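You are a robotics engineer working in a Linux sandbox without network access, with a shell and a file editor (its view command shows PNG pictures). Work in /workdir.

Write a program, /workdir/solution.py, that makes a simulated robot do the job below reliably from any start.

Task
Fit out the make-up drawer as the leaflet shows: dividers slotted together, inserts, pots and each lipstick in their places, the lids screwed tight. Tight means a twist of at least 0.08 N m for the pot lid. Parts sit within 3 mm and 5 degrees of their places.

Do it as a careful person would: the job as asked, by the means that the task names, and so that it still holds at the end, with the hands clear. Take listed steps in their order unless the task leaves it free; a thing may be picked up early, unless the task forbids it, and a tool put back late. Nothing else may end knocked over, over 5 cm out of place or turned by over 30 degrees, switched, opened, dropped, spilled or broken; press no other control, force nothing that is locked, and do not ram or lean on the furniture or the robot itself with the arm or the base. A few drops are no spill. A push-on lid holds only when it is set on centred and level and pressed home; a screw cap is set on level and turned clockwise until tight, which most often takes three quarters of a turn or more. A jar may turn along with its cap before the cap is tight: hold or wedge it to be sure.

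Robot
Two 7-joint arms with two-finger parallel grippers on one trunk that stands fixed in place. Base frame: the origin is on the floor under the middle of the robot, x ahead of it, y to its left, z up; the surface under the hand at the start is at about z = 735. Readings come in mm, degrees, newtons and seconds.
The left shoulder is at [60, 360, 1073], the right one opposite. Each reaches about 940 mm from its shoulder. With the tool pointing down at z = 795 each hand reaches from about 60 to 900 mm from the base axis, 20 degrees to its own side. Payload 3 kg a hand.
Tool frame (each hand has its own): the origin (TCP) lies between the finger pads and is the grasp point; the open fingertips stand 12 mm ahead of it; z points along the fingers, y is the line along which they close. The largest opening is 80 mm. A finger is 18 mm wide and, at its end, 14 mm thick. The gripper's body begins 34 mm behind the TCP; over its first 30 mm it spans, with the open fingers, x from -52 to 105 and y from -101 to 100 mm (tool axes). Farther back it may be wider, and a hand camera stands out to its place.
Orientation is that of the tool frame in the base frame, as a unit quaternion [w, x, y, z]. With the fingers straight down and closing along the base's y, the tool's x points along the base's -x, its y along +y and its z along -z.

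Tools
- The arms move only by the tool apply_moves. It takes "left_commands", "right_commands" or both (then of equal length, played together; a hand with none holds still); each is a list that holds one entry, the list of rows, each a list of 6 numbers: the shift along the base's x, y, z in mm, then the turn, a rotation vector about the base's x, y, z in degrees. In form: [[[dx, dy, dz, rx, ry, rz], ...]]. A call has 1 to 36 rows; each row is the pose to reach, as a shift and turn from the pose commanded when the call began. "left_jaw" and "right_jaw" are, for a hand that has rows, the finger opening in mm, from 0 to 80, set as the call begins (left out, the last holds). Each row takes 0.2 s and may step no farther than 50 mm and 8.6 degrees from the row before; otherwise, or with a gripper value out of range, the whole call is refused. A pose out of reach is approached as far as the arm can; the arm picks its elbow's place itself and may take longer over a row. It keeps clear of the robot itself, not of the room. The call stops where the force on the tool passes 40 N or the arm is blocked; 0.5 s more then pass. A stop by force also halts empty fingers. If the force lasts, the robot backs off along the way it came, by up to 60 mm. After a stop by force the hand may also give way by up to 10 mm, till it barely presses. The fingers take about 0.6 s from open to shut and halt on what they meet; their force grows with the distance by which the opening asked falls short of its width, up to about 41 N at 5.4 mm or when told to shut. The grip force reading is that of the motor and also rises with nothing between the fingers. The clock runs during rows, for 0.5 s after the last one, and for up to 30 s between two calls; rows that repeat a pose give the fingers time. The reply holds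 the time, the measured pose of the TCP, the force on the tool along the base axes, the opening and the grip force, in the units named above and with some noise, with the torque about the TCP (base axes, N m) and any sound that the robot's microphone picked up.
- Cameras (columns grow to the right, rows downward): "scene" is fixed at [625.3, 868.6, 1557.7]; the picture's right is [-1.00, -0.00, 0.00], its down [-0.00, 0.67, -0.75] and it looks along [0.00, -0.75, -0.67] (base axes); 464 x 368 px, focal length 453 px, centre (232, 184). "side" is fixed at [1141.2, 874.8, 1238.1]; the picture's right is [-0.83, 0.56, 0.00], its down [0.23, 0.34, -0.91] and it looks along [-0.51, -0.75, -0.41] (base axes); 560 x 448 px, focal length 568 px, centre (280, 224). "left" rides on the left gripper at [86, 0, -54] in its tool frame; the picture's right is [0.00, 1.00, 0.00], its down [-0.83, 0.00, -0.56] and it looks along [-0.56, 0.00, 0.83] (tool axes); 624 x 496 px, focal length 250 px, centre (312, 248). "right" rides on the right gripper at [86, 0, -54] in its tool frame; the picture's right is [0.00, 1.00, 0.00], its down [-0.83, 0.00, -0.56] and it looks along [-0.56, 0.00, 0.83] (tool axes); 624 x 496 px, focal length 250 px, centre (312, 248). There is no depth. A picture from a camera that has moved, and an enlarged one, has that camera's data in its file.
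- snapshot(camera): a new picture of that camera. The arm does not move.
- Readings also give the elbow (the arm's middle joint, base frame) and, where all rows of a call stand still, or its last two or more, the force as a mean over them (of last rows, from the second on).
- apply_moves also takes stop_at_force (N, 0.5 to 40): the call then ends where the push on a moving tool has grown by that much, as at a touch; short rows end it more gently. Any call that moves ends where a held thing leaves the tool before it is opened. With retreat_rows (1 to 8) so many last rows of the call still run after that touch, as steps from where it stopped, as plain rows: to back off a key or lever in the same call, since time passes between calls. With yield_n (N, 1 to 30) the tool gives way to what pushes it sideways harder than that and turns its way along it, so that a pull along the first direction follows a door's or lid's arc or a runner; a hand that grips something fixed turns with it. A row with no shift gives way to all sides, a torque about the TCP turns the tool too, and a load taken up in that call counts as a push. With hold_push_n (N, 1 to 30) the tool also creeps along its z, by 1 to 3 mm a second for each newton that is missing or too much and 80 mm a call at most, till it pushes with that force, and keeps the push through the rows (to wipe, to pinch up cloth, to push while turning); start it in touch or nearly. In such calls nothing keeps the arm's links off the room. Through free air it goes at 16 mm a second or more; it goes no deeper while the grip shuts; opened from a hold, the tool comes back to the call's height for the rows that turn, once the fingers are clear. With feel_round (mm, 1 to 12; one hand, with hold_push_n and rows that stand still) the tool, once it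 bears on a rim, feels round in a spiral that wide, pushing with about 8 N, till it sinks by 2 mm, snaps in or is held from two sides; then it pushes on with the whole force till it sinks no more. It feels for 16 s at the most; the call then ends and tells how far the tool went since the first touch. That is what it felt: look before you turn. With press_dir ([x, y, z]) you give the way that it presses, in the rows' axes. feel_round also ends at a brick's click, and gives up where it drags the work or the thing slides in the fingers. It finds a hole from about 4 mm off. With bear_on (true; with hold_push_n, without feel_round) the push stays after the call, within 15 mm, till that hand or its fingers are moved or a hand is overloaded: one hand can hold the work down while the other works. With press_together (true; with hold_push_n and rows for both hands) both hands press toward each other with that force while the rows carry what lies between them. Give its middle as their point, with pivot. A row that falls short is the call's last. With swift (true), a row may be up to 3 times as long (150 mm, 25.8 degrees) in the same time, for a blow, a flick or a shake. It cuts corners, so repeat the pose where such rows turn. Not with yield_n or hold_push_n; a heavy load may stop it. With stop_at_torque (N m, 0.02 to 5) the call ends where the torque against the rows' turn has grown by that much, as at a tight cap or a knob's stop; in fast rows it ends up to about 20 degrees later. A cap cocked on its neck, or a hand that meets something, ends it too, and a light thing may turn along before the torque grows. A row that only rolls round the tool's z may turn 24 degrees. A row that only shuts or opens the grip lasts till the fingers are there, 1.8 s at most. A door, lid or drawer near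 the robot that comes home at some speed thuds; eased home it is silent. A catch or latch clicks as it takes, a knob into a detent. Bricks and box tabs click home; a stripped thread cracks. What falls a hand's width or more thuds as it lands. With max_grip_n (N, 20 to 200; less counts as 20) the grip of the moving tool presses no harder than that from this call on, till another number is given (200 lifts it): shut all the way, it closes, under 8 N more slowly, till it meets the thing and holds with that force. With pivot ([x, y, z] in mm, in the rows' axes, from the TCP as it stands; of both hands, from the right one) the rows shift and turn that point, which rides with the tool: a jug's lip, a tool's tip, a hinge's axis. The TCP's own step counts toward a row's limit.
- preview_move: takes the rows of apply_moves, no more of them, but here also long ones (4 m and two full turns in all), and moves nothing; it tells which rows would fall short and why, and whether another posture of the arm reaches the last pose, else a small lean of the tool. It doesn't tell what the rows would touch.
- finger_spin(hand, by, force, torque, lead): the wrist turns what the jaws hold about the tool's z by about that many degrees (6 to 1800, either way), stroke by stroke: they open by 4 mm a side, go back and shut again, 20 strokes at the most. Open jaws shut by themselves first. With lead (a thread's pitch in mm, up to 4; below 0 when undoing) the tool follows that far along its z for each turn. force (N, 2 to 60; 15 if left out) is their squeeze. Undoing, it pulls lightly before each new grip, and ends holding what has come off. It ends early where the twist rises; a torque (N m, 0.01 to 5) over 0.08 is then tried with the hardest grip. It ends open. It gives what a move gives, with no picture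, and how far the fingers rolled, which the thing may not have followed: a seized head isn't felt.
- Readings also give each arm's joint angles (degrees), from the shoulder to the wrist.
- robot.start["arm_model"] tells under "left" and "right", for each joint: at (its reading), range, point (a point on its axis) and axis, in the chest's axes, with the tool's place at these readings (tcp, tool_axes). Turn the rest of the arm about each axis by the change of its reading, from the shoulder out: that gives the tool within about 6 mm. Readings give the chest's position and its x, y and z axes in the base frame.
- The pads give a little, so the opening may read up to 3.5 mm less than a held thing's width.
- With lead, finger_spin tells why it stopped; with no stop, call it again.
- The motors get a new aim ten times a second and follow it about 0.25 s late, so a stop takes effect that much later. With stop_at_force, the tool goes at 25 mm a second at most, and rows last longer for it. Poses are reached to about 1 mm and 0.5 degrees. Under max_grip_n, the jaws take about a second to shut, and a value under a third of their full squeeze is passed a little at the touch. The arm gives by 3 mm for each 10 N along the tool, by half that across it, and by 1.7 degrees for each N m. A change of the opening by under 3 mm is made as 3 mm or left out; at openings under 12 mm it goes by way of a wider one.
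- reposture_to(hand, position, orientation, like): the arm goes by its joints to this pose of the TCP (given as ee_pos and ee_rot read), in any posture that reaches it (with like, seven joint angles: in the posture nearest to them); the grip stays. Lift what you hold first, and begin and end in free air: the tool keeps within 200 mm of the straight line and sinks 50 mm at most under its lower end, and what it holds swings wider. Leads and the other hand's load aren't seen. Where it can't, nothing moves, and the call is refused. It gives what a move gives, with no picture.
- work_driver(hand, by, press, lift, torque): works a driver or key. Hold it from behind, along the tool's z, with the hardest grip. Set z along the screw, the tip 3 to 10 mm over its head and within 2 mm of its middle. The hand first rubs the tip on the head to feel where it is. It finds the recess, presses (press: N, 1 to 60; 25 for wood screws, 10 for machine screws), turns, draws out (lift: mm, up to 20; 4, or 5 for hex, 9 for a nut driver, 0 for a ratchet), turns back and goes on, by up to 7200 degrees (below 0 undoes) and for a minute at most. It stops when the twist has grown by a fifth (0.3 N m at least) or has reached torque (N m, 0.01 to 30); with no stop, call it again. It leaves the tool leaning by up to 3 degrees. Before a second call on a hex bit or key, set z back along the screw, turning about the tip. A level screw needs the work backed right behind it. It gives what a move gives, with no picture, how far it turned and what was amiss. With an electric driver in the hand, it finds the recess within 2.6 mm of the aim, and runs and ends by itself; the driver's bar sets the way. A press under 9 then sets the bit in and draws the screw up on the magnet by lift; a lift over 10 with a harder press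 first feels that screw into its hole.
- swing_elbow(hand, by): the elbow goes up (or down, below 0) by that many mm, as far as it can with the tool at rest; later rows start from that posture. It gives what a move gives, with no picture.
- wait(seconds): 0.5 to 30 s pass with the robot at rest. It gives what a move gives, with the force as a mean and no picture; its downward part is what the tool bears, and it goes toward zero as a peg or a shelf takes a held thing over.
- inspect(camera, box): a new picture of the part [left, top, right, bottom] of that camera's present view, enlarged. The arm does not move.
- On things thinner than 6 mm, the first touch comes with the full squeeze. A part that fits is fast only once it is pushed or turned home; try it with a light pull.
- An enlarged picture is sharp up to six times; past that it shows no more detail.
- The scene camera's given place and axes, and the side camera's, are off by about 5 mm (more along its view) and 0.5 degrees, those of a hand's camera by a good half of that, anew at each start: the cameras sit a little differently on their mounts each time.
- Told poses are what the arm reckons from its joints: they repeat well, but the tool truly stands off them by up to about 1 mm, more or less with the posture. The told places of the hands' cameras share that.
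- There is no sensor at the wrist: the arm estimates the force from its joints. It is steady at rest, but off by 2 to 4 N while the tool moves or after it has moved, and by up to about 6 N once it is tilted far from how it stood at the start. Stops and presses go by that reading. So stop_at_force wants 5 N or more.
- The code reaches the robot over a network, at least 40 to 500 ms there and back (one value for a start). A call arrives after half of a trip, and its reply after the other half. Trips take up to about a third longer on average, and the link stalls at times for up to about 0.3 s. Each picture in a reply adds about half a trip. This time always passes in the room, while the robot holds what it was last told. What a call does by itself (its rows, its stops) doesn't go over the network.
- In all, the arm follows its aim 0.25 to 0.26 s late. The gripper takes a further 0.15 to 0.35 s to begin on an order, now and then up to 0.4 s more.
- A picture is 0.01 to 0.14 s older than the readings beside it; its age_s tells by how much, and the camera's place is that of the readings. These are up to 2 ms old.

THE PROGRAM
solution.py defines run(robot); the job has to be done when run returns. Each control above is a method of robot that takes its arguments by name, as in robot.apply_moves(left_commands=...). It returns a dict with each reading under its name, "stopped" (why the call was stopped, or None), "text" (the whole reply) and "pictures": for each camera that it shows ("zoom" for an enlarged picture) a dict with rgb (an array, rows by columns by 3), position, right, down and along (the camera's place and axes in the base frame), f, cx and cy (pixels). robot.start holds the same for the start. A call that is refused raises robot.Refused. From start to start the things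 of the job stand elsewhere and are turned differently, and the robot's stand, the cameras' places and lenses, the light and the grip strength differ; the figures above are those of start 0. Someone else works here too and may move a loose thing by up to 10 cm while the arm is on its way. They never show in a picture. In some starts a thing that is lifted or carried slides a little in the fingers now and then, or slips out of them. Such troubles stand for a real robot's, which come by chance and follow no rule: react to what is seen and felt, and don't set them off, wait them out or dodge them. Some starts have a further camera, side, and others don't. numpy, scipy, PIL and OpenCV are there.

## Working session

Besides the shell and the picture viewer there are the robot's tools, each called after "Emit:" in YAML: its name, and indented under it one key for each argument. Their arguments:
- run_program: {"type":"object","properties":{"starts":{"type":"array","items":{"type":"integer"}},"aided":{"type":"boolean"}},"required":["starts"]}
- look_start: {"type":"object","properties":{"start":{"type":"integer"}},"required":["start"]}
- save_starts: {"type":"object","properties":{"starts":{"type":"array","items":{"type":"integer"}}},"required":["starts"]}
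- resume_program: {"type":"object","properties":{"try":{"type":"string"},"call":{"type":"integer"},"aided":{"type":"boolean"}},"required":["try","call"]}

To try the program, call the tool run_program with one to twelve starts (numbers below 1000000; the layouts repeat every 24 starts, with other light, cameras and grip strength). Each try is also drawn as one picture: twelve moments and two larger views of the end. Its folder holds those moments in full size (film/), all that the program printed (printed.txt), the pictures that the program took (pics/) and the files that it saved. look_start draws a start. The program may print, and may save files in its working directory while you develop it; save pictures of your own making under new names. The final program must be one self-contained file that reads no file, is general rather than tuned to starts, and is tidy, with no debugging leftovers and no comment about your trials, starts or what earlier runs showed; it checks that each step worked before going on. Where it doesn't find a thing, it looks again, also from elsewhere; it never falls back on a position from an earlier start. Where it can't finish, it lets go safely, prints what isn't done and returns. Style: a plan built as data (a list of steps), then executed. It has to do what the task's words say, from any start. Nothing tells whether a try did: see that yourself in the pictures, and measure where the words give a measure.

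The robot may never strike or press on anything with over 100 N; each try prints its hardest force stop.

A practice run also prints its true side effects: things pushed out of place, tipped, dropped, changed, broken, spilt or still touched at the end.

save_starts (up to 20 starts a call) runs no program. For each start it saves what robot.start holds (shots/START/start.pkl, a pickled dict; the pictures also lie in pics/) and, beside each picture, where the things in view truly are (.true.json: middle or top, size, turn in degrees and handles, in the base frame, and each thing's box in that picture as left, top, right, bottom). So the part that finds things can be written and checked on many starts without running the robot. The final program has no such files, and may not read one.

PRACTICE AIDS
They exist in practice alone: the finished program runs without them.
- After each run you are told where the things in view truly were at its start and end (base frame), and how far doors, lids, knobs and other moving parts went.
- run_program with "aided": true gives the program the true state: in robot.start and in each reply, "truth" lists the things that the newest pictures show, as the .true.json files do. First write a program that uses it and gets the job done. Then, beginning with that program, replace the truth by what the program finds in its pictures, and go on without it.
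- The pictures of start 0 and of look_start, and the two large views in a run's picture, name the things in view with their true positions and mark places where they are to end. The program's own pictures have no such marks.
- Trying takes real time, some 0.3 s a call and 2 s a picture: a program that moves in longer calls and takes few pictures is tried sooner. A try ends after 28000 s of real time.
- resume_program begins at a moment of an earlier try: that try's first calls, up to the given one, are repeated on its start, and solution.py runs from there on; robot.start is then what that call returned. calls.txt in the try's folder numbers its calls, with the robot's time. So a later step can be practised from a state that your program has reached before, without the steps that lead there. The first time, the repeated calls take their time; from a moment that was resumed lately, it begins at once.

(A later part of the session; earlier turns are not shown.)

```bash
cd /workdir; cat src/0_head.py src/d_*.py src/e_*.py
```

```text
"""Fit out the make-up drawer: dividers, inserts, lipsticks, pots and lids, in the leaflet's order.

Lengths are in mm, angles in degrees, forces in newtons. Poses are 4 x 4 matrices in the base frame.
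The drawer's frame lies under the middle of its floor, x to the right and y to the back as seen from the knob.
"""
import copy
import heapq
import itertools
from collections import namedtuple
from contextlib import suppress
from functools import cached_property, lru_cache

import cv2
import numpy as np
from numpy.linalg import inv, norm
from scipy import ndimage
from scipy.optimize import least_squares
from scipy.spatial.transform import Rotation

TABLE = 735.0
HIGH = TABLE + 315
FLOOR, RIM, PANEL = 6.0, 52.3, 68.5
DIVIDER_HEIGHT, POT_HEIGHT = 28.0, 36.0
GRID = FLOOR + DIVIDER_HEIGHT
LID_HEIGHT, LID_RESTING, LID_SEATED, THREAD = 15.0, 30.7, 26.1, 1.9
RACK_FLOOR, RACK_RIBS, RACK_SLOTS = 10.0, 18.5, (-70, -35, 0, 35, 70)
FINGERTIP = 12.3
MOUNT_SIGMA = np.array([3, 3, 6, 0.35, 0.35, 0.35])

# Hue with its leeway, then the ranges of saturation and value, all after white balance.
COLOURS = {
    'pink': ((353, 24), (0.12, 0.6), (0.3, 2)), 'teal': ((183, 16), (0.25, 2), (0.05, 2)),
    'purple': ((305, 30), (0.22, 2), (0, 0.55)), 'pale': ((50, 90), (-1, 0.18), (0.68, 2)),
    'red': ((356, 10), (0.55, 2), (0.15, 2)), 'orange': ((20, 9), (0.55, 2), (0.3, 2)),
    'blue': ((223, 14), (0.45, 2), (0.1, 2)), 'black': ((0, 400), (-1, 0.55), (-1, 0.24)),
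    'gold': ((45, 13), (0.33, 2), (0.2, 2)), 'wood': ((32, 14), (0.4, 2), (0.05, 2)),
    'lit wood': ((37, 11), (0.18, 0.7), (0.58, 2)),
}
# ---------------------------------------------------------------- finding things

def ground(centre, half, step, z):
    """A level square grid of points around a centre."""
    ticks = np.arange(-int(half / step), int(half / step) + 1) * step
    x, y = np.meshgrid(centre[0] + ticks, centre[1] + ticks)
    return np.dstack([x, y, np.full(x.shape, z)])


def summits(score, count, spacing):
    """Indices of the highest peaks of a map that lie at least so many cells apart."""
    score, found = score.copy(), []
    rows, columns = np.indices(score.shape)
    for _ in range(count):
        i = np.unravel_index(score.argmax(), score.shape)
        found.append(i)
        score[np.hypot(rows - i[0], columns - i[1]) < spacing] = -np.inf
    return found


def spot_drawer(view):
    """The best fit of the drawer in one picture, tried wherever a pale rim encloses a dark patch of the right size."""
    pale = cv2.morphologyEx(cv2.GaussianBlur(view.rgb.min(2), (0, 0), 0.7), cv2.MORPH_CLOSE, np.ones((3, 3)))
    guesses = []
    for level in range(40, 220, 12):
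        dark = cv2.morphologyEx((pale < level).astype(np.uint8), cv2.MORPH_OPEN, np.ones((5, 5)))
        for contour in cv2.findContours(dark, cv2.RETR_LIST, cv2.CHAIN_APPROX_NONE)[0]:
            if len(contour) > 80:
                patch = view.meets(contour[:, 0], TABLE + RIM)[:, :2].astype(np.float32)
                (x, y), (a, b), angle = cv2.minAreaRect(patch)
                guess = frame(x, y, TABLE, angle + 90 * (b > a))
                if 170 < max(a, b) < 280 and 110 < min(a, b) < 215 and cv2.contourArea(patch) > 0.75 * a * b:
                    guesses.append((a * b, guess))
    fits, tried = [Fit(np.eye(4), 0.0, 0)], []
    for _, guess in sorted(guesses, key=lambda g: -g[0]):
        if all(apart(guess, other) > 15 for other in tried):
            tried.append(guess)
            fits += [fit(DRAWER.shape, guess @ frame(yaw=turn), [view], [10, 10, 5, 0, 0, 5], spans=[36, 36, 0, 0, 0, 6],
                         reaches=(5, 3, 2, 2)) for turn in (0, 180)]
    return max(fits, key=lambda f: f.score * (f.count > 300))


def white_of(views, drawer):
    """The colour that the drawer's white rim has in a camera's pictures."""
    rim = apply(drawer, [(x, y, RIM) for x in (-132, 132) for y in range(-90, 91, 10)])
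    samples = [pixels(v.rgb, v.project(rim)[None])[0][v.shows(rim)] for v in views]
    return np.median(np.vstack(samples + [[210, 210, 210]]), 0)


def colour_map(views, colour, grid, others):
    """How much each point of a level grid has a colour, as a mean over the views that show it."""
    total, weights, coarse = 0, 0.2, grid[2::5, 2::5]
    corners = np.array([(0, 0), (-1, 0), (-1, -1), (0, -1)]) % len(grid)
    for view in views:
        seen = view.shows(coarse.reshape(-1, 3), others).reshape(coarse.shape[:2])
        if seen.any():
            weight = seen * np.minimum(1, 400 / norm(coarse - view.eye, axis=2)) ** 2
            weight = cv2.resize(weight.astype(np.float32), grid.shape[:2])
            warp = cv2.getPerspectiveTransform(view.project(grid[tuple(corners.T)], -np.inf).astype(np.float32),
                                               corners[:, ::-1].astype(np.float32))
            total += weight * cv2.warpPerspective(view.likeness(colour), warp, grid.shape[:2])
            weights += weight
    return total / weights + np.zeros(grid.shape[:2], np.float32)


def scan(kind, views, centre, half, step, yaws, count, taken, others):
    """The poses around a centre where a kind's marks match best, with their scores, keeping off the taken outlines."""
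    margin = step * int(max(abs(m[2]).max() for m in kind.marks) * 1.42 / step + 1)
    grid = ground(centre, half + margin, step, TABLE)
    layers = {(colour, z): colour_map(views, colour, grid + [0, 0, z], others) for colour, z in {m[:2] for m in kind.marks}}
    scores, pad = np.zeros((len(yaws), len(grid), len(grid)), np.float32), int(margin / step)
    for score, yaw in zip(scores, yaws):
        for colour, z, points, weight in kind.marks:
            kernel = np.zeros((2 * pad + 1, 2 * pad + 1), np.float32)
            columns, rows = np.rint(points @ frame(yaw=yaw)[:2, :2].T / step).astype(int).T + pad
            np.add.at(kernel, (rows, columns), weight / len(points))
            score += cv2.filter2D(layers[colour, z], -1, kernel)
    best = scores.max(0)
    for outline in taken:
        cv2.fillConvexPoly(best, np.rint((outline - grid[0, 0, :2]) / step).astype(np.int32), -1)
    best[norm(grid[..., :2] - centre[:2], axis=2) > half] = -1
    return [(frame(*grid[i][:2], TABLE, yaws[scores[:, i[0], i[1]].argmax()]), best[i])
            for i in summits(best, count, 0.7 * margin / step)]


def runs_crosswise(pose, views):
    """Whether the rolls on top of the pad run along the y of this pose."""
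    top = apply(pose, ground((0, 0), 20, 2.0, 35))
    patches = [pixels(view.tone, view.project(top)).mean(2) for view in views]
    return sum(np.diff(p.mean(0), 2).std() - np.diff(p.mean(1), 2).std() for p in patches) > 0


def settle(kind, pose, views, others=()):
    """The best edge fit of an upright thing whose place is roughly known and whose turn is not."""
    corners = apply(pose, kind.shape.corners)
    views = sorted((v for v in views if v.shows(corners, others).mean() > 0.2), key=lambda v: norm(v.eye - corners.mean(0)))[:5]
    fits = [fit(kind.shape, pose @ frame(yaw=yaw), views, [3, 3, 0, 0, 0, 5], [6, 6, 0, 0, 0, 10], others=others)
            for yaw in range(0, kind.period or 1, 18)]
    found = max(fits, key=lambda f: f.score)
    if kind is PAD and runs_crosswise(found.pose, views):
        return fit(kind.shape, found.pose @ frame(yaw=90), views, [3, 3, 0, 0, 0, 5], others=others)
    return found


# ---------------------------------------------------------------- finding a thing however it lies

class Trace:
    """What a view tells of a body that is not among the known ones: the odds that each pixel shows each of its coats."""

    def __init__(self, view, coats, bodies):
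        size = np.array(view.rgb.shape[1::-1]) // 4
        table = view.meets(lattice(range(size[1]), range(size[0]))[:, ::-1] * 4 + 1.5, TABLE)
        solids = [solid.moved(pose) for shape, pose in view.blockers + bodies for solid in shape.solids]
        fronts = np.array([np.zeros(len(table))] + [solid.front(table, view.eye) for solid in solids])
        labels = fronts.argmax(0).reshape(size[::-1])
        self.view, self.size, self.points = view, size, table + fronts.max(0)[:, None] * (view.eye - table)
        self.depth, self.odds = view.local(self.points)[:, 2], []
        window = min(int(15 * view.focal / np.median(self.depth)), 49) * 2 + 1
        for colour, share, _, _ in coats:
            like = cv2.resize(view.likeness(colour), tuple(size), interpolation=cv2.INTER_AREA)
            on_table = cv2.medianBlur((255 * like * (labels == 0)).astype(np.uint8), window) / 255
            on_bodies = np.array(ndimage.mean(like, labels, np.unique(labels)))[np.searchsorted(np.unique(labels), labels)]
            usual = np.where(labels, on_bodies, on_table).clip(0.07, share)
            self.odds.append((like * np.log(share / usual) + (1 - like) * np.log((1 - share) / (1 - usual))).ravel())

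    def rate(self, points, weights, coated):
        """The weighted odds for each of many sets of points. coated tells which of the points have each coat."""
        q = (points - self.view.eye.astype(np.float32)) @ self.view.pose[:3, :3].astype(np.float32)
        u, v = ((q[..., k] * self.view.focal / np.maximum(q[..., 2], 1) + self.view.centre[k] + 0.5) / 4 for k in (0, 1))
        inside = (u > 0) & (u < self.size[0]) & (v > 0) & (v < self.size[1])
        index = inside * (v.astype(int) * self.size[0] + u.astype(int))
        weights = weights * (inside & (q[..., 2] < self.depth[index] + 3))
        return sum((odds[index] * weights) @ which for odds, which in zip(self.odds, coated))


class Relief:
    """The heights of the table and the known bodies around a centre."""

    def __init__(self, centre, half, bodies):
        self.origin, self.heights = centre[:2] - half, np.full((int(2 * half),) * 2, TABLE, np.float32)
        solids = [apply(pose, solid.corners) for shape, pose in bodies for solid in shape.solids]
        for corners in sorted(solids, key=lambda corners: corners[:, 2].max()):
            cv2.fillConvexPoly(self.heights, np.rint(hull(corners) - self.origin).astype(np.int32), corners[:, 2].max())

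    def gap(self, points):
        """How far each set of points can sink before it lies on something."""
        columns, rows = (np.clip(points[..., k] - self.origin[k], 0, len(self.heights) - 1).astype(int) for k in (0, 1))
        return (points[..., 2] - self.heights[rows, columns]).min(-1)


def lean_of(pose):
    """The rotation vector that lays the side of a thing that is most nearly on top level."""
    up = max(np.vstack([pose[:3, :3].T, -pose[:3, :3].T]), key=lambda axis: axis[2])
    return Rotation.align_vectors([[0, 0, 1]], [up])[0].as_rotvec(degrees=True)


def merit_of(found):
    return (found.score - 0.35) * found.count ** 0.5


def refit(shape, pose, views, others, span=4):
    """Fit a thing anew near a pose, letting it slide and turn over the ground only."""
    turn = np.degrees(2 * span / shape.size.max())
    return fit(shape.plain, pose, views, [3, 3, 0, 0, 0, 5], [span, span, 0, 0, 0, turn], frame(*apply(pose, shape.middle)), others)


def polish(kind, pose, views, others):
    """Fit a thing freely near a pose, trying it rolled a little, and a divider also with its notches on the other edge."""
    shape, middle = kind.shape.plain, frame(*kind.shape.middle)
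    if kind in DIVIDERS:
        spans, turns = [8, 3, 3, 0, 0, 0], [(roll, 0, 0) for roll in (0, 180, -24, -12, 12, 24)]
    else:
        spans, turns = [3, 3, 3, 0, 0, 0], [(0, 0, 0), *10 * np.eye(3), *-10 * np.eye(3)]
    best = Fit(pose, 0, 0)
    for _ in range(4):
        starts = [best.pose @ middle @ twist([0, 0, 0, *turn]) for turn in turns]
        found = max((fit(shape, start @ inv(middle), views, [3, 3, 3, 6, 6, 6], spans, start, others) for start in starts), key=merit_of)
        if best.count and merit_of(found) < merit_of(best) + 0.3:
            break
        best = found
    return best


class Hunt:
    """The search around a centre for a thing that may lie any way up, on the table or on other things."""

    def __init__(self, kind, views, bodies, centre, half):
        self.kind, self.shape, self.views, self.bodies = kind, kind.shape, views, bodies
        skin, self.areas = kind.shape.skin
        self.skin, self.coated = skin - kind.shape.middle, [(coat.low <= skin[:, 2]) & (skin[:, 2] < coat.high) for coat in kind.coats]
        self.traces = [Trace(view, kind.coats, bodies) for view in views]
        self.relief = Relief(centre, half + kind.shape.size.max(), bodies)
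        seeds = np.vstack([trace.points[trace.odds[0] > 0.5] for trace in self.traces])
        self.seeds = seeds[norm(seeds[:, :2] - centre[:2], axis=1) < half + kind.shape.size.max() / 2]

    def spread(self, turns, middles):
        return (self.skin @ turns.transpose(0, 2, 1) + middles[:, None]).astype(np.float32)

    def rate(self, turns, middles):
        """How well the thing covers patches of its colours, and rests on something, in each of many poses."""
        points, total = self.spread(turns, middles), 0
        for trace in self.traces:
            sight = np.einsum('nij,ni->nj', turns, middles - trace.view.eye)
            total += trace.rate(points, abs(sight) @ self.areas.T, self.coated) / norm(sight, axis=1)
        return total / self.areas.sum(0).max() / len(self.traces) - 0.01 * np.minimum(abs(self.relief.gap(points)), 10)

    def rating(self, pose):
        return self.rate(pose[None, :3, :3], apply(pose, [self.shape.middle]))[0]

    def guesses(self, count=3000):
        """For each side that the thing may lie on, the pose that rates best, the best of them first."""
        random, found = np.random.default_rng(len(self.seeds)), []
        levers = np.sqrt((self.skin ** 2).sum(1).mean() - (self.skin ** 2).mean(0))
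        for face in FACES if len(self.seeds) else []:
            lean = Rotation.from_rotvec(random.normal(0, 0.35, (count, 3)) * [1, 1, 0] * (random.random((count, 1)) < 0.5))
            turns = (lean * Rotation.from_rotvec(random.random((count, 1)) * [0, 0, 2 * np.pi])).as_matrix() @ face[:3, :3]
            middles = random.choice(self.seeds, count) - np.einsum('nij,nj->ni', turns, random.choice(self.skin, count))
            middles[:, 2] -= self.relief.gap(self.spread(turns, middles))
            for step in np.geomspace(5, 0.5, 18):
                best = np.argsort(-self.rate(turns, middles))[:40].repeat(12)
                moves = random.normal(0, step, (len(best), 6)) * (random.random((len(best), 6)) < 0.6)
                moves[::12] = 0
                middles = middles[best] + np.einsum('nij,nj->ni', turns[best], moves[:, :3])
                turns = turns[best] @ Rotation.from_rotvec(0.7 * moves[:, 3:] / levers).as_matrix()
            found.append(np.eye(4))
            found[-1][:3, :3], found[-1][:3, 3] = turns[0], middles[0] - turns[0] @ self.shape.middle
        return sorted(found, key=self.rating, reverse=True)

    def level_out(self, pose):
        """A pose turned about the body's middle till it lies level, and set on what is under it."""
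        pivot = frame(*apply(pose, self.shape.middle))
        turned = twist([0, 0, 0, *lean_of(pose)]) @ inv(pivot) @ pose
        core = apply(pivot @ np.diag([0.8, 0.8, 1, 1]) @ turned, self.shape.skin[0])
        return raised(pivot @ turned, -self.relief.gap(core))

    def locate(self, hunches):
        """The best edge fit near the guesses or as in one of the hunches."""
        shape, middle, guesses = self.shape, frame(*self.shape.middle), self.guesses()
        least = max([0.05] + [0.6 * self.rating(pose) for pose in guesses])
        yaws = range(0, self.kind.period or 1, 90 if np.ptp(shape.size[:2]) < 3 else 180)
        starts = [pose @ middle @ flip @ frame(yaw=yaw) @ inv(middle) for pose in guesses for flip in FACES[:2] for yaw in yaws]
        starts = [pose for pose in starts if self.rating(pose) > least]
        free = [fit(shape.plain, start, self.views, [3, 3, 3, 6, 6, 6], None, start @ middle, self.bodies, reaches=(4, 3, 2, 1.2, 0.8))
                for start in starts]
        free += [polish(self.kind, found.pose, self.views, self.bodies) for found in sorted(free, key=merit_of)[-3:]]
        level = [self.level_out(pose) for pose in starts + [f.pose for f in free] if norm(lean_of(pose)) < 20]
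        fits = [(0.04, refit(shape, pose, self.views, self.bodies)) for pose in level + hunches]
        fits += [(-0.1 * (norm(lean_of(f.pose)) < 6), f) for f in free] + [(0, Fit(np.eye(4), 0, 0))]
        return max(fits, key=lambda pair: merit_of(pair[1]) + pair[0] * pair[1].count ** 0.5)[1]


# ---------------------------------------------------------------- one arm

class Trouble(Exception):
    """Something went wrong that a fresh attempt may mend."""


class FellShort(Trouble):
    """An arm did not get to a pose from the posture that it was in."""


class Arm:
    """An arm with its gripper and camera. pose and width are its newest readings.

    Each move ends a little beside the place that was asked for. stray tells by how much, from the mean over the last moves.
    The places that come with the pictures lie a little beside those that the readings give. bias tells by how much."""

    camera = twist([86, 0, -54, 0, -34.25, 0]) @ frame(yaw=90)

    def __init__(self, robot, side):
        self.robot, self.side = robot, side
        self.sign = 1 if side == 'left' else -1
        model = robot.start['arm_model'][side]
        self.shoulder = np.add(robot.start['chest position'], model['point'][1])
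        self.roll_range, self.easy_joints = model['range'][6], model['at']
        self.parking = tool_pose(346, 525 * self.sign, 1100, 0)
        self.note(robot.start)
        self.lens = View(robot.snapshot(camera=side)['pictures'][side])
        self.mount, self.white = np.eye(4), 210.0
        self.stray, self.moves, self.bias, self.looks = np.zeros(3), 0, np.zeros(3), 0

    def note(self, reply):
        w, x, y, z = reply[self.side + '_ee_rot']
        self.pose = np.eye(4)
        self.pose[:3, :3], self.pose[:3, 3] = Rotation.from_quat([x, y, z, w]).as_matrix(), reply[self.side + '_ee_pos']
        self.width = reply[self.side + '_gripper_width']
        self.force = np.array(reply[self.side + '_wrist_force'])
        self.elbow = np.array(reply[self.side + '_elbow'])
        return reply['stopped']

    @property
    def aim(self):
        return frame(*-self.stray) @ self.pose

    @property
    def body(self):
        return [(hand_shape(round(self.width), True), self.pose)]

    def posture(self, tool):
        """The wrist's distance from the shoulder, the arm's azimuth and the last joint's angle for a tool pose."""
        axis = tool[:3, 2]
        flange = tool[:3, 3] - 207 * axis - self.shoulder
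        outward = flange - (flange @ axis) * axis
        middle = np.mean(self.roll_range)
        roll = middle + wrap(self.sign * (heading_of(tool) - bearing(flange)) - middle)
        return norm(flange - 88 * outward / norm(outward)), bearing(flange), roll

    def strain(self, tool, margin=0):
        """Zero for an easy pose, rising toward the arm's limits, infinite beyond them."""
        stretch, _, roll = self.posture(tool)
        spare = min(roll - self.roll_range[0], self.roll_range[1] - roll) - margin
        if not 188 < stretch < 708 or spare < 12 or norm(tool[:2, 3]) < 230:
            return np.inf
        return max(0, stretch - 660) / 20 + max(0, 290 - stretch) / 20 + max(0, 45 - spare) / 10

    def strain_below(self, tool):
        """The worst strain on the way down to a pose."""
        return max(self.strain(tool), self.strain(at_height(tool, TABLE + 150)))

    def line(self, a, b, step=45.0, turn=8.0):
        """Poses from a straight to b, eased at both ends, turning the way that the last joint can."""
        (_, azimuth_a, roll_a), (_, azimuth_b, roll_b) = self.posture(a), self.posture(b)
        swing = azimuth_b - azimuth_a + self.sign * (roll_b - roll_a)
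        rest = untwist(inv(frame(yaw=swing) @ a) @ b) * [0, 0, 0, 1, 1, 1]
        shift = b[:3, 3] - a[:3, 3]
        count = int(max(norm(shift) / step, (abs(swing) + norm(rest)) / turn) + 0.5) + 1
        poses = []
        for t in np.r_[(np.arange(count) + 0.5) / count, 1]:
            poses.append(frame(yaw=t * swing) @ a @ twist(t * rest))
            poses[-1][:3, 3] = a[:3, 3] + t * shift
        return poses

    def commands(self, poses):
        rows, last = [], np.zeros(3)
        for pose in poses:
            turn = untwist(pose @ inv(self.pose))[3:]
            last = min(turn, turn * (1 - 360 / max(norm(turn), 1e-6)), key=lambda t: norm(t - last))
            rows.append(np.r_[pose[:3, 3] - self.aim[:3, 3], last].round(3).tolist())
        return {self.side + '_commands': [rows]}

    def reaches(self, waypoints):
        poses = [p for a, b in zip([self.pose] + waypoints, waypoints) for p in self.line(a, b, 2000, 120)]
        return 'every row is in reach' in self.robot.preview_move(**self.commands(poses[:36]))['text']

    def play(self, poses, jaw=None, **options):
        """Run through the poses, a row each. Tells why it was stopped, if it was."""
        if jaw is not None:
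            options[self.side + '_jaw'] = float(jaw)
        stopped = self.note(self.robot.apply_moves(**self.commands(poses), **options))
        stray = self.pose[:3, 3] - poses[-1][:3, 3]
        self.moves = 1 if stopped or norm(stray) > 1.6 else min(self.moves + 1, 6)
        self.stray = stray * (1 - 1 / self.moves)
        if stopped and 'left the tool' in stopped:
            raise Trouble(f'something slipped out of the {self.side} hand')
        return stopped

    def go(self, target, step=45.0, jaw=None):
        """Move through free air."""
        for _ in range(3):
            poses = self.line(self.pose, target, step) + [target]
            for part in np.array_split(poses, len(poses) // 21 + 1):
                if self.play(part, jaw):
                    raise Trouble(f'the {self.side} arm was stopped on its way')
                if norm(self.pose[:3, 3] - part[-1][:3, 3]) > 3 or norm(untwist(self.pose @ inv(part[-1]))[3:]) > 2:
                    log('  short', self.side, untwist(self.pose @ inv(part[-1]))[3:], self.pose[:3, 3] - part[-1][:3, 3])
                    break
            else:
                return
        raise FellShort(f'the {self.side} arm fell short')

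    def raise_elbow(self):
        """Bring the elbow back up if turning the hand has swung it far out."""
        azimuth = self.posture(self.pose)[1]
        if abs(apply(inv(frame(*self.shoulder, azimuth)), self.elbow)[1]) > 150:
            before = self.elbow
            self.note(self.robot.swing_elbow(hand=self.side, by=300))
            log('elbow', self.side, before, self.elbow)

    def unwind(self):
        """Go as near to the parking spot as can be, and take up an easy posture there."""
        spot = self.parking
        for target in (at_height(self.pose, spot[2, 3]), spot):
            with suppress(FellShort):
                self.go(target)
        x, y, z, w = Rotation.from_matrix(spot[:3, :3]).as_quat()
        self.note(self.robot.reposture_to(hand=self.side, position=spot[:3, 3].tolist(), orientation=[w, x, y, z],
                                          like=self.easy_joints))

    def feel(self, target, force=7.0, step=4.0, start=None):
        """Move slowly until something is touched. Tells whether it was."""
        poses = self.line(self.aim if start is None else start, target, max(step, norm(target[:3, 3] - self.pose[:3, 3]) / 30), 2.0)
        return bool(self.play(poses, stop_at_force=force))

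    def jaws(self, opening):
        self.play([self.aim] * 5, opening)
        return self.width

    def look(self, points=None):
        """A picture from the hand, enlarged on the points if there are any."""
        size = np.array(self.lens.rgb.shape[1::-1])
        low, high = np.zeros(2), size
        if points is not None:
            uv = self.lens.project(apply(self.lens.told @ inv(self.pose @ self.camera @ self.mount), points))
            low, high = np.clip([uv.min(0), uv.max(0)], 0, size)
            half = size * np.clip(((high - low + 12) / size).max(), 1 / 6, 1) / 2
            middle = np.clip((low + high) / 2, half, size - half)
            low, high = middle - half, middle + half
        if (high - low)[0] < 0.9 * size[0]:
            box = np.rint(np.r_[low, high]).astype(int).tolist()
            picture = self.robot.inspect(camera=self.side, box=box)['pictures']['zoom']
        else:
            picture = self.robot.snapshot(camera=self.side)['pictures'][self.side]
        self.looks += 1
        self.bias += (picture['position'] - (self.pose @ self.camera)[:3, 3] - self.bias) / self.looks
        view = View({**picture, 'position': picture['position'] - self.bias}, self.mount, self.white)
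        self.pose = view.told @ inv(self.camera)
        view.blockers.append((hand_shape(round(self.width)), self.pose))
        return view

    def aimed(self, target, height, heading, pitch):
        """The tool pose at a height from which the camera looks at a point."""
        tool = tool_pose(0, 0, height, heading, pitch)
        camera = tool @ self.camera
        hit = camera[:3, 3] + camera[:3, 2] * (target[2] - camera[2, 3]) / camera[2, 2]
        return frame(*(target[:2] - hit[:2])) @ tool
```

```bash
cd /workdir; cat src/f_*.py
```

```text
# ---------------------------------------------------------------- what is where

class Thing:
    """A thing on the table. It rides along with its carrier, which is an arm, another thing or nothing."""

    def __init__(self, kind, pose, carrier=None):
        self.kind, self.shape, self.carrier = kind, kind.shape, carrier
        self.pose, self.failed_grips, self.views = pose, [], []

    @property
    def pose(self):
        return self.local if self.carrier is None else self.carrier.pose @ self.local

    @pose.setter
    def pose(self, pose):
        self.local = pose if self.carrier is None else inv(self.carrier.pose) @ pose

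    def hand_to(self, carrier):
        pose, self.carrier = self.pose, carrier
        self.pose = pose

    @property
    def corners(self):
        return apply(self.pose, self.shape.corners)

    @property
    def outline(self):
        return hull(self.corners)


class Scene:
    """The two arms and all that is known of the things around them."""

    def __init__(self, robot):
        self.robot = robot
        self.arms = [Arm(robot, 'left'), Arm(robot, 'right')]
        self.things, self.missing = [], []
        self.drawer = self.leaflet = self.rack = None

    def add(self, kind, pose, carrier=None):
        self.things.append(Thing(kind, pose, carrier))
        return self.things[-1]

    def bodies(self, *without):
        return [(t.shape, t.pose) for t in self.things if t not in without]

    def loose(self):
        """The parts that stand on the table."""
        return [t for t in self.things if t.carrier is None and t.kind.hold]

    def riders(self, holder):
        return [t for t in self.things if t.carrier is holder]

    def forget(self, thing):
        """Count a thing as missing, so that it is sought anew around where it was."""
        thing.hand_to(None)
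        self.things.remove(thing)
        self.missing.append(thing)

    def lose(self, *things):
        for thing in things:
            self.forget(thing)
        raise Trouble('not where it was: ' + ', '.join(t.kind.name for t in things))

    # ---- moving about

    def clearance(self, points, *without):
        """How near any of the points come to the table or to a thing."""
        least = points[:, 2].min() - TABLE
        for thing in self.things:
            if thing not in without and not isinstance(thing.carrier, Arm):
                corners = thing.corners
                near = points[((points > corners.min(0) - 25) & (points < corners.max(0) + 25)).all(1)]
                if len(near):
                    least = min(least, -thing.shape.depth(thing.pose, near).max())
        return least

    def other(self, arm):
        return self.arms[self.arms[0] is arm]

    def load(self, arm):
        return next((t for t in self.things if t.carrier is arm), None)

    def park(self, arm):
        if norm(arm.pose[:3, 3] - arm.parking[:3, 3]) > 20:
            self.route(arm, arm.parking)

    def travel(self, arm, target, jaw=None):
        """Take an arm to a pose, with the other one out of its way."""
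        self.park(self.other(arm))
        self.route(arm, target, jaw)

    def route(self, arm, target, jaw=None):
        try:
            self.cross(arm, target, jaw)
        except FellShort:
            log('UNWIND', arm.side)
            arm.unwind()
            self.cross(arm, target, jaw)

    def cross(self, arm, target, jaw):
        """Rise, cross over at the lowest height that clears everything, even if a held divider should swing, and come down."""
        held = self.load(arm)
        skin = hand_points(80 if held is None else round(arm.width))
        if held:
            skin = np.vstack([skin, apply(held.local, held.shape.corners)])
        lowest = min(apply(arm.pose, skin)[:, 2].min() - arm.pose[2, 3], apply(target, skin)[:, 2].min() - target[2, 3])
        if held and held.kind in DIVIDERS:
            skin = np.vstack([skin] + [apply(twist([0, 0, 0, 0, swing, 0]) @ held.local, held.shape.corners) for swing in (-35, 35)])
        for height in TABLE - lowest + np.array([84, 120, 150, 180, 230, 290]):
            start, end = (at_height(p, max(p[2, 3], height)) for p in (arm.pose, target))
            swept = np.vstack([apply(p, skin) for p in arm.line(start, end, 25, 6)])
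            if self.leaflet and self.clearance(swept) > 10:
                break
        if start[2, 3] > arm.pose[2, 3] + 3:
            arm.go(start)
        arm.go(end, jaw=jaw)
        arm.raise_elbow()
        if end[2, 3] > target[2, 3]:
            arm.go(target)

    def viewpoint(self, arm, target, height, turn=0.0):
        """A pose that the arm can take, at about that height and heading, to look at a point; None if there is none."""
        azimuth = bearing(target - arm.shoulder)
        for share, pitch, lift in itertools.product((1, 0.6, 0), (-12, 0, 12, 24), (0, 60)):
            tool = arm.aimed(target, height + lift, azimuth + share * turn, pitch)
            if arm.strain(tool) < 2 and self.clearance(apply(tool, hand_points(80))) > 25 and arm.reaches([tool]):
                return tool
        return None

    def glance(self, arm, target, height, turn=0.0, points=None):
        """A list with the picture from such a viewpoint, empty if there is none."""
        self.park(self.other(arm))
        tool = self.viewpoint(arm, target, height, turn)
        if tool is None:
            return []
        self.travel(arm, tool, 80)
        return [arm.look(points)]

    def nearest_arm(self, point):
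        return min(self.arms, key=lambda arm: norm(arm.shoulder - point))


class Surveyor(Scene):
    """Finds things with the cameras."""

    # ---- the first survey

    def find_drawer(self):
        pictures = [self.robot.snapshot(camera=name)['pictures'][name] for name in self.robot.start['pictures']]
        found = max((spot_drawer(View(p)) for p in pictures), key=lambda f: f.score)
        for x, y in itertools.product((650, 400), (0, 400, -400)):
            if found.score < 0.6:
                aim = np.array([x, y, TABLE])
                found = max([found] + [spot_drawer(v) for v in self.glance(self.nearest_arm(aim), aim, HIGH)],
                            key=lambda f: f.score)
        if found.score < 0.5:
            raise Trouble('the drawer is not to be seen')
        self.drawer = self.add(DRAWER, levelled(found.pose, TABLE))

    def overview(self, arm):
        """Pictures from above of this arm's share of the table around the drawer."""
        aims = apply(self.drawer.pose, np.c_[disc(1, 8) * [280, 230], np.zeros(8)])
        stops = [(aim, 0) for aim in aims if self.nearest_arm(aim) is arm]
        stops += [(self.drawer.pose[:3, 3], turn) for turn in (-60, 60)]
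        return [view for aim, turn in stops for view in self.glance(arm, aim, HIGH, turn)]

    def calibrate(self, arm, views):
        """Learn from pictures of the empty drawer how the hand's camera truly sits and what white looks like in it."""
        fits = [calibrate(views, self.drawer.pose @ frame(yaw=turn)) for turn in (0, 180)]
        found, mount = max(fits, key=lambda f: f[0].score)
        if found.score < 0.45:
            raise Trouble(f'the {arm.side} camera does not make out the drawer')
        self.drawer.pose, arm.mount, arm.white = found.pose, mount, white_of(views, found.pose)
        for view in views:
            view.pose, view.white = view.told @ mount, arm.white

    def survey(self):
        self.things, self.leaflet = [], None
        self.find_drawer()
        arms = sorted(self.arms, key=lambda arm: -norm(arm.shoulder - self.drawer.pose[:3, 3]))
        shots = {arm: self.overview(arm) for arm in arms}
        for arm in arms:
            if shots[arm]:
                self.calibrate(arm, shots[arm])
        self.leaflet = self.find_leaflet(sum(shots.values(), []))
        for arm in arms[::-1]:
            for turn, height in ((-120, 170), (-60, 130), (0, 110), (40, 150), (80, 130)):
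                shots[arm] += self.glance(arm, self.drawer.pose[:3, 3], TABLE + height, turn * arm.sign)
            if shots[arm]:
                self.calibrate(arm, shots[arm])
        self.check_drawer()
        return sum(shots.values(), [])

    def candidates(self, kind, views, half, count):
        """Places around the drawer that look like a kind of thing and are not taken by a known one."""
        step, yaws = {'leaflet': (8, range(0, 360, 5)), 'rack': (5, range(0, 360, 5)),
                      'lipstick stand': (3, range(0, 90, 10))}.get(kind.name, (3, [0]))
        big = [(t.shape, t.pose) for t in self.things if t in (self.drawer, self.leaflet)]
        return scan(kind, views, self.drawer.pose[:3, 3], half, step, yaws, count, [t.outline for t in self.things], big)

    def find_leaflet(self, views):
        pose, match = self.candidates(LEAFLET, views, 450, 1)[0]
        if match < 0.3:
            raise Trouble('the leaflet is not to be seen')
        return self.add(LEAFLET, fit(LEAFLET.shape, pose, views, [10, 10, 0, 0, 0, 3], [12, 12, 0, 0, 0, 4],
                                     others=self.bodies(), reaches=(5, 4, 3)).pose)

    def find_rack(self, views):
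        pose, match = self.candidates(RACK, views, 520, 1)[0]
        if match < 0.45:
            raise Trouble('the rack of dividers is not to be seen')
        self.rack = self.add(RACK, pose)
        for y in RACK_SLOTS:
            self.add(LONG if y > 0 else SHORT, pose @ frame(0, y, RACK_FLOOR), self.rack)
        self.rack.pose = self.rack_home = self.fit_holder(self.rack, pose, views, [3, 3, 0, 0, 0, 2], [12, 12, 0, 0, 0, 4]).pose

    def fit_holder(self, holder, pose, views, sigma, spans):
        """Fit the rack or the drawer together with the dividers that stand in it."""
        dividers = [t for t in self.riders(holder) if t.kind in DIVIDERS]
        shape = holder.shape
        for divider in dividers:
            shape = shape.plus(divider.shape, divider.local)
        return fit(shape, pose, views, sigma, spans, others=self.bodies(holder, *dividers))

    def find(self, kind, views, count):
        """The poses of up to so many upright things of a kind, the surest first."""
        rated = []
        for pose, match in self.candidates(kind, views, 540, count + 2):
            if match > 0.25:
                found = settle(kind, pose, views, self.bodies())
                rated.append((match * found.score, found.pose))
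        return [pose for rating, pose in sorted(rated, key=lambda r: -r[0]) if rating > 0.17][:count]

    def take_stock(self):
        """Find the drawer, the leaflet, the rack and all the loose parts."""
        views = self.survey()
        self.find_rack(views)
        for kind, count in STOCK:
            for pose in self.find(kind, views, count):
                self.add(kind, pose)
        self.table = hull(np.vstack([t.corners for t in self.loose() + [self.drawer, self.rack]]))

    # ---- finding things again

    def search_host(self, host, views, radius):
        """The best fit of the drawer or the rack, tried at many poses around where it was."""
        starts = [levelled(host.pose, TABLE) @ frame(x, y, 0, yaw) for x, y in lattice(*[np.arange(-radius, radius + 1, 30)] * 2)
                  for yaw in (-20, -10, 0, 10, 20) if np.hypot(x, y) < radius + 15]
        return max((self.fit_holder(host, start, views, [3, 3, 0, 0, 0, 2], [16, 16, 0, 0, 0, 5]) for start in starts),
                   key=lambda f: f.score * min(f.count, 400) ** 0.5)

    def sight_host(self, arm, host, views):
        """Measure anew where the drawer, the rack or a thing in the drawer stands."""
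        level = levelled(host.pose, TABLE if host.carrier is None else TABLE + FLOOR)
        sigma = [3, 3, 1, 0.2, 0.2, 1] if host is self.drawer else [2, 2, 0.7, 0.2, 0.2, 2]
        near, wide = (self.fit_holder(host, level, views, sigma, spans) for spans in (None, [4, 4, 0, 0, 0, 0]))
        found = wide if wide.score > near.score + 0.04 and wide.count > 0.7 * near.count else near
        log('host', host.kind.name, untwist(inv(level) @ found.pose), found.score, found.count)
        shifted = host.carrier is None and self.search_host(host, views, 0).score > found.score + 0.08
        if found.score > 0.55 and found.count > 25 and not shifted:
            host.pose = found.pose
            return
        holder, back = host.carrier or host, arm.pose
        found = self.search_host(holder, [arm.look()], 0)
        if found.score < 0.55:
            arm.go(at_height(back, max(back[2, 3], TABLE + 220)))
            found = self.search_host(holder, [arm.look()], 120)
        log('host sought', untwist(inv(holder.pose) @ found.pose), found.score, found.count)
        if found.score < 0.55:
            raise Trouble(f'the {holder.kind.name} is not to be seen')
        before, holder.pose = holder.pose, found.pose
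        if norm(holder.corners - apply(before, holder.shape.corners), axis=1).max() > 12:
            raise Trouble(f'the {holder.kind.name} has moved')
        arm.go(back)

    def check_drawer(self):
        middle = self.drawer.pose[:3, 3]
        arm = self.nearest_arm(middle)
        self.sight_host(arm, self.drawer, self.glance(arm, middle, TABLE + 200))

    def gone(self, things, views):
        """Those of the things that the views show not to be where they were."""
        fits = [refit(t.shape, t.pose, views, self.bodies(t)) for t in things]
        log('  watch', [(t.kind.name, round(float(f.score), 2), f.count) for t, f in zip(things, fits) if f.count > 30])
        return [t for t, found in zip(things, fits) if found.count > 30 and found.score < 0.35]

    def free_slots(self, *without):
        taken = [t.local[1, 3] for t in self.riders(self.rack) if t not in without]
        return [y for y in RACK_SLOTS if all(abs(y - other) > 10 for other in taken)]

    def seek(self, kind, centre, *hunches):
        """Look for one more thing of a kind around a point, from more sides if need be. Tells whether it was found."""
        arm, centre, views = self.nearest_arm(centre), np.r_[centre[:2], TABLE], []
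        area = centre + np.c_[disc(120 + kind.shape.size.max() / 2), np.zeros(16)]
        for stops in (((0, 290), (-50, 220), (50, 220)), ((-110, 250), (110, 250))):
            views += [view for turn, height in stops for view in self.glance(arm, centre, TABLE + height, turn, area)]
            if not views:
                continue
            for thing in self.gone(self.loose(), views):
                self.forget(thing)
            found = self.fit_holder(self.rack, self.rack.pose, views, [2, 2, 0, 0, 0, 2], [6, 6, 0, 0, 0, 3])
            if found.score > 0.55 and found.count > 300:
                self.rack.pose = found.pose
            slots = [self.rack.pose @ frame(x, y, RACK_FLOOR) for y in self.free_slots() for x in range(-24, 25, 8)]
            found = Hunt(kind, views, self.bodies(), centre, 130).locate(list(hunches) + slots * (kind in DIVIDERS))
            log('sought', kind.name, found.score, found.count, 'tilt', round(tilt_of(found.pose)), 'lean', round(norm(lean_of(found.pose))), apply(found.pose, kind.shape.middle) - centre, 'in drawer', apply(inv(self.drawer.pose) @ found.pose, kind.shape.middle), 'in rack', apply(inv(self.rack.pose) @ found.pose, kind.shape.middle))
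            if found.score > 0.55 and found.count > 60:
                self.admit(kind, found.pose).views = views
                return True
        return False

    def admit(self, kind, pose):
        """Note a thing that was found; a divider that stands in a slot rides with the rack."""
        thing = self.add(kind, pose if kind.period else pose @ frame(yaw=bearing(pose[2])))
        x, y, z = (inv(self.rack.pose) @ pose)[:3, 3]
        slot = min(RACK_SLOTS, key=lambda slot: abs(slot - y))
        if kind in DIVIDERS and tilt_of(pose) < 6 and abs(x) < 60 and abs(y - slot) < 2 and abs(z - RACK_FLOOR) < 3:
            thing.carrier, thing.local = self.rack, frame(x, slot, RACK_FLOOR)
        return thing

    def seek_missing(self):
        for _ in range(8):
            if self.missing:
                thing = self.missing.pop(0)
                stood = [thing.pose] * int(thing.corners[:, 2].min() < TABLE + RIM)
                self.seek(thing.kind, apply(thing.pose, thing.shape.middle), *stood)

    def seek_everywhere(self, kind):
        views = [view for arm in self.arms for view in self.overview(arm)]
        tried = []
        for pose in Hunt(kind, views, self.bodies(), self.drawer.pose[:3, 3], 540).guesses():
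            if gap(kind.shape.footprint(pose), self.table) < 150 and all(apart(pose, other) > 80 for other in tried):
                tried.append(pose)
                if self.seek(kind, apply(pose, kind.shape.middle)):
                    return True
        return False
```

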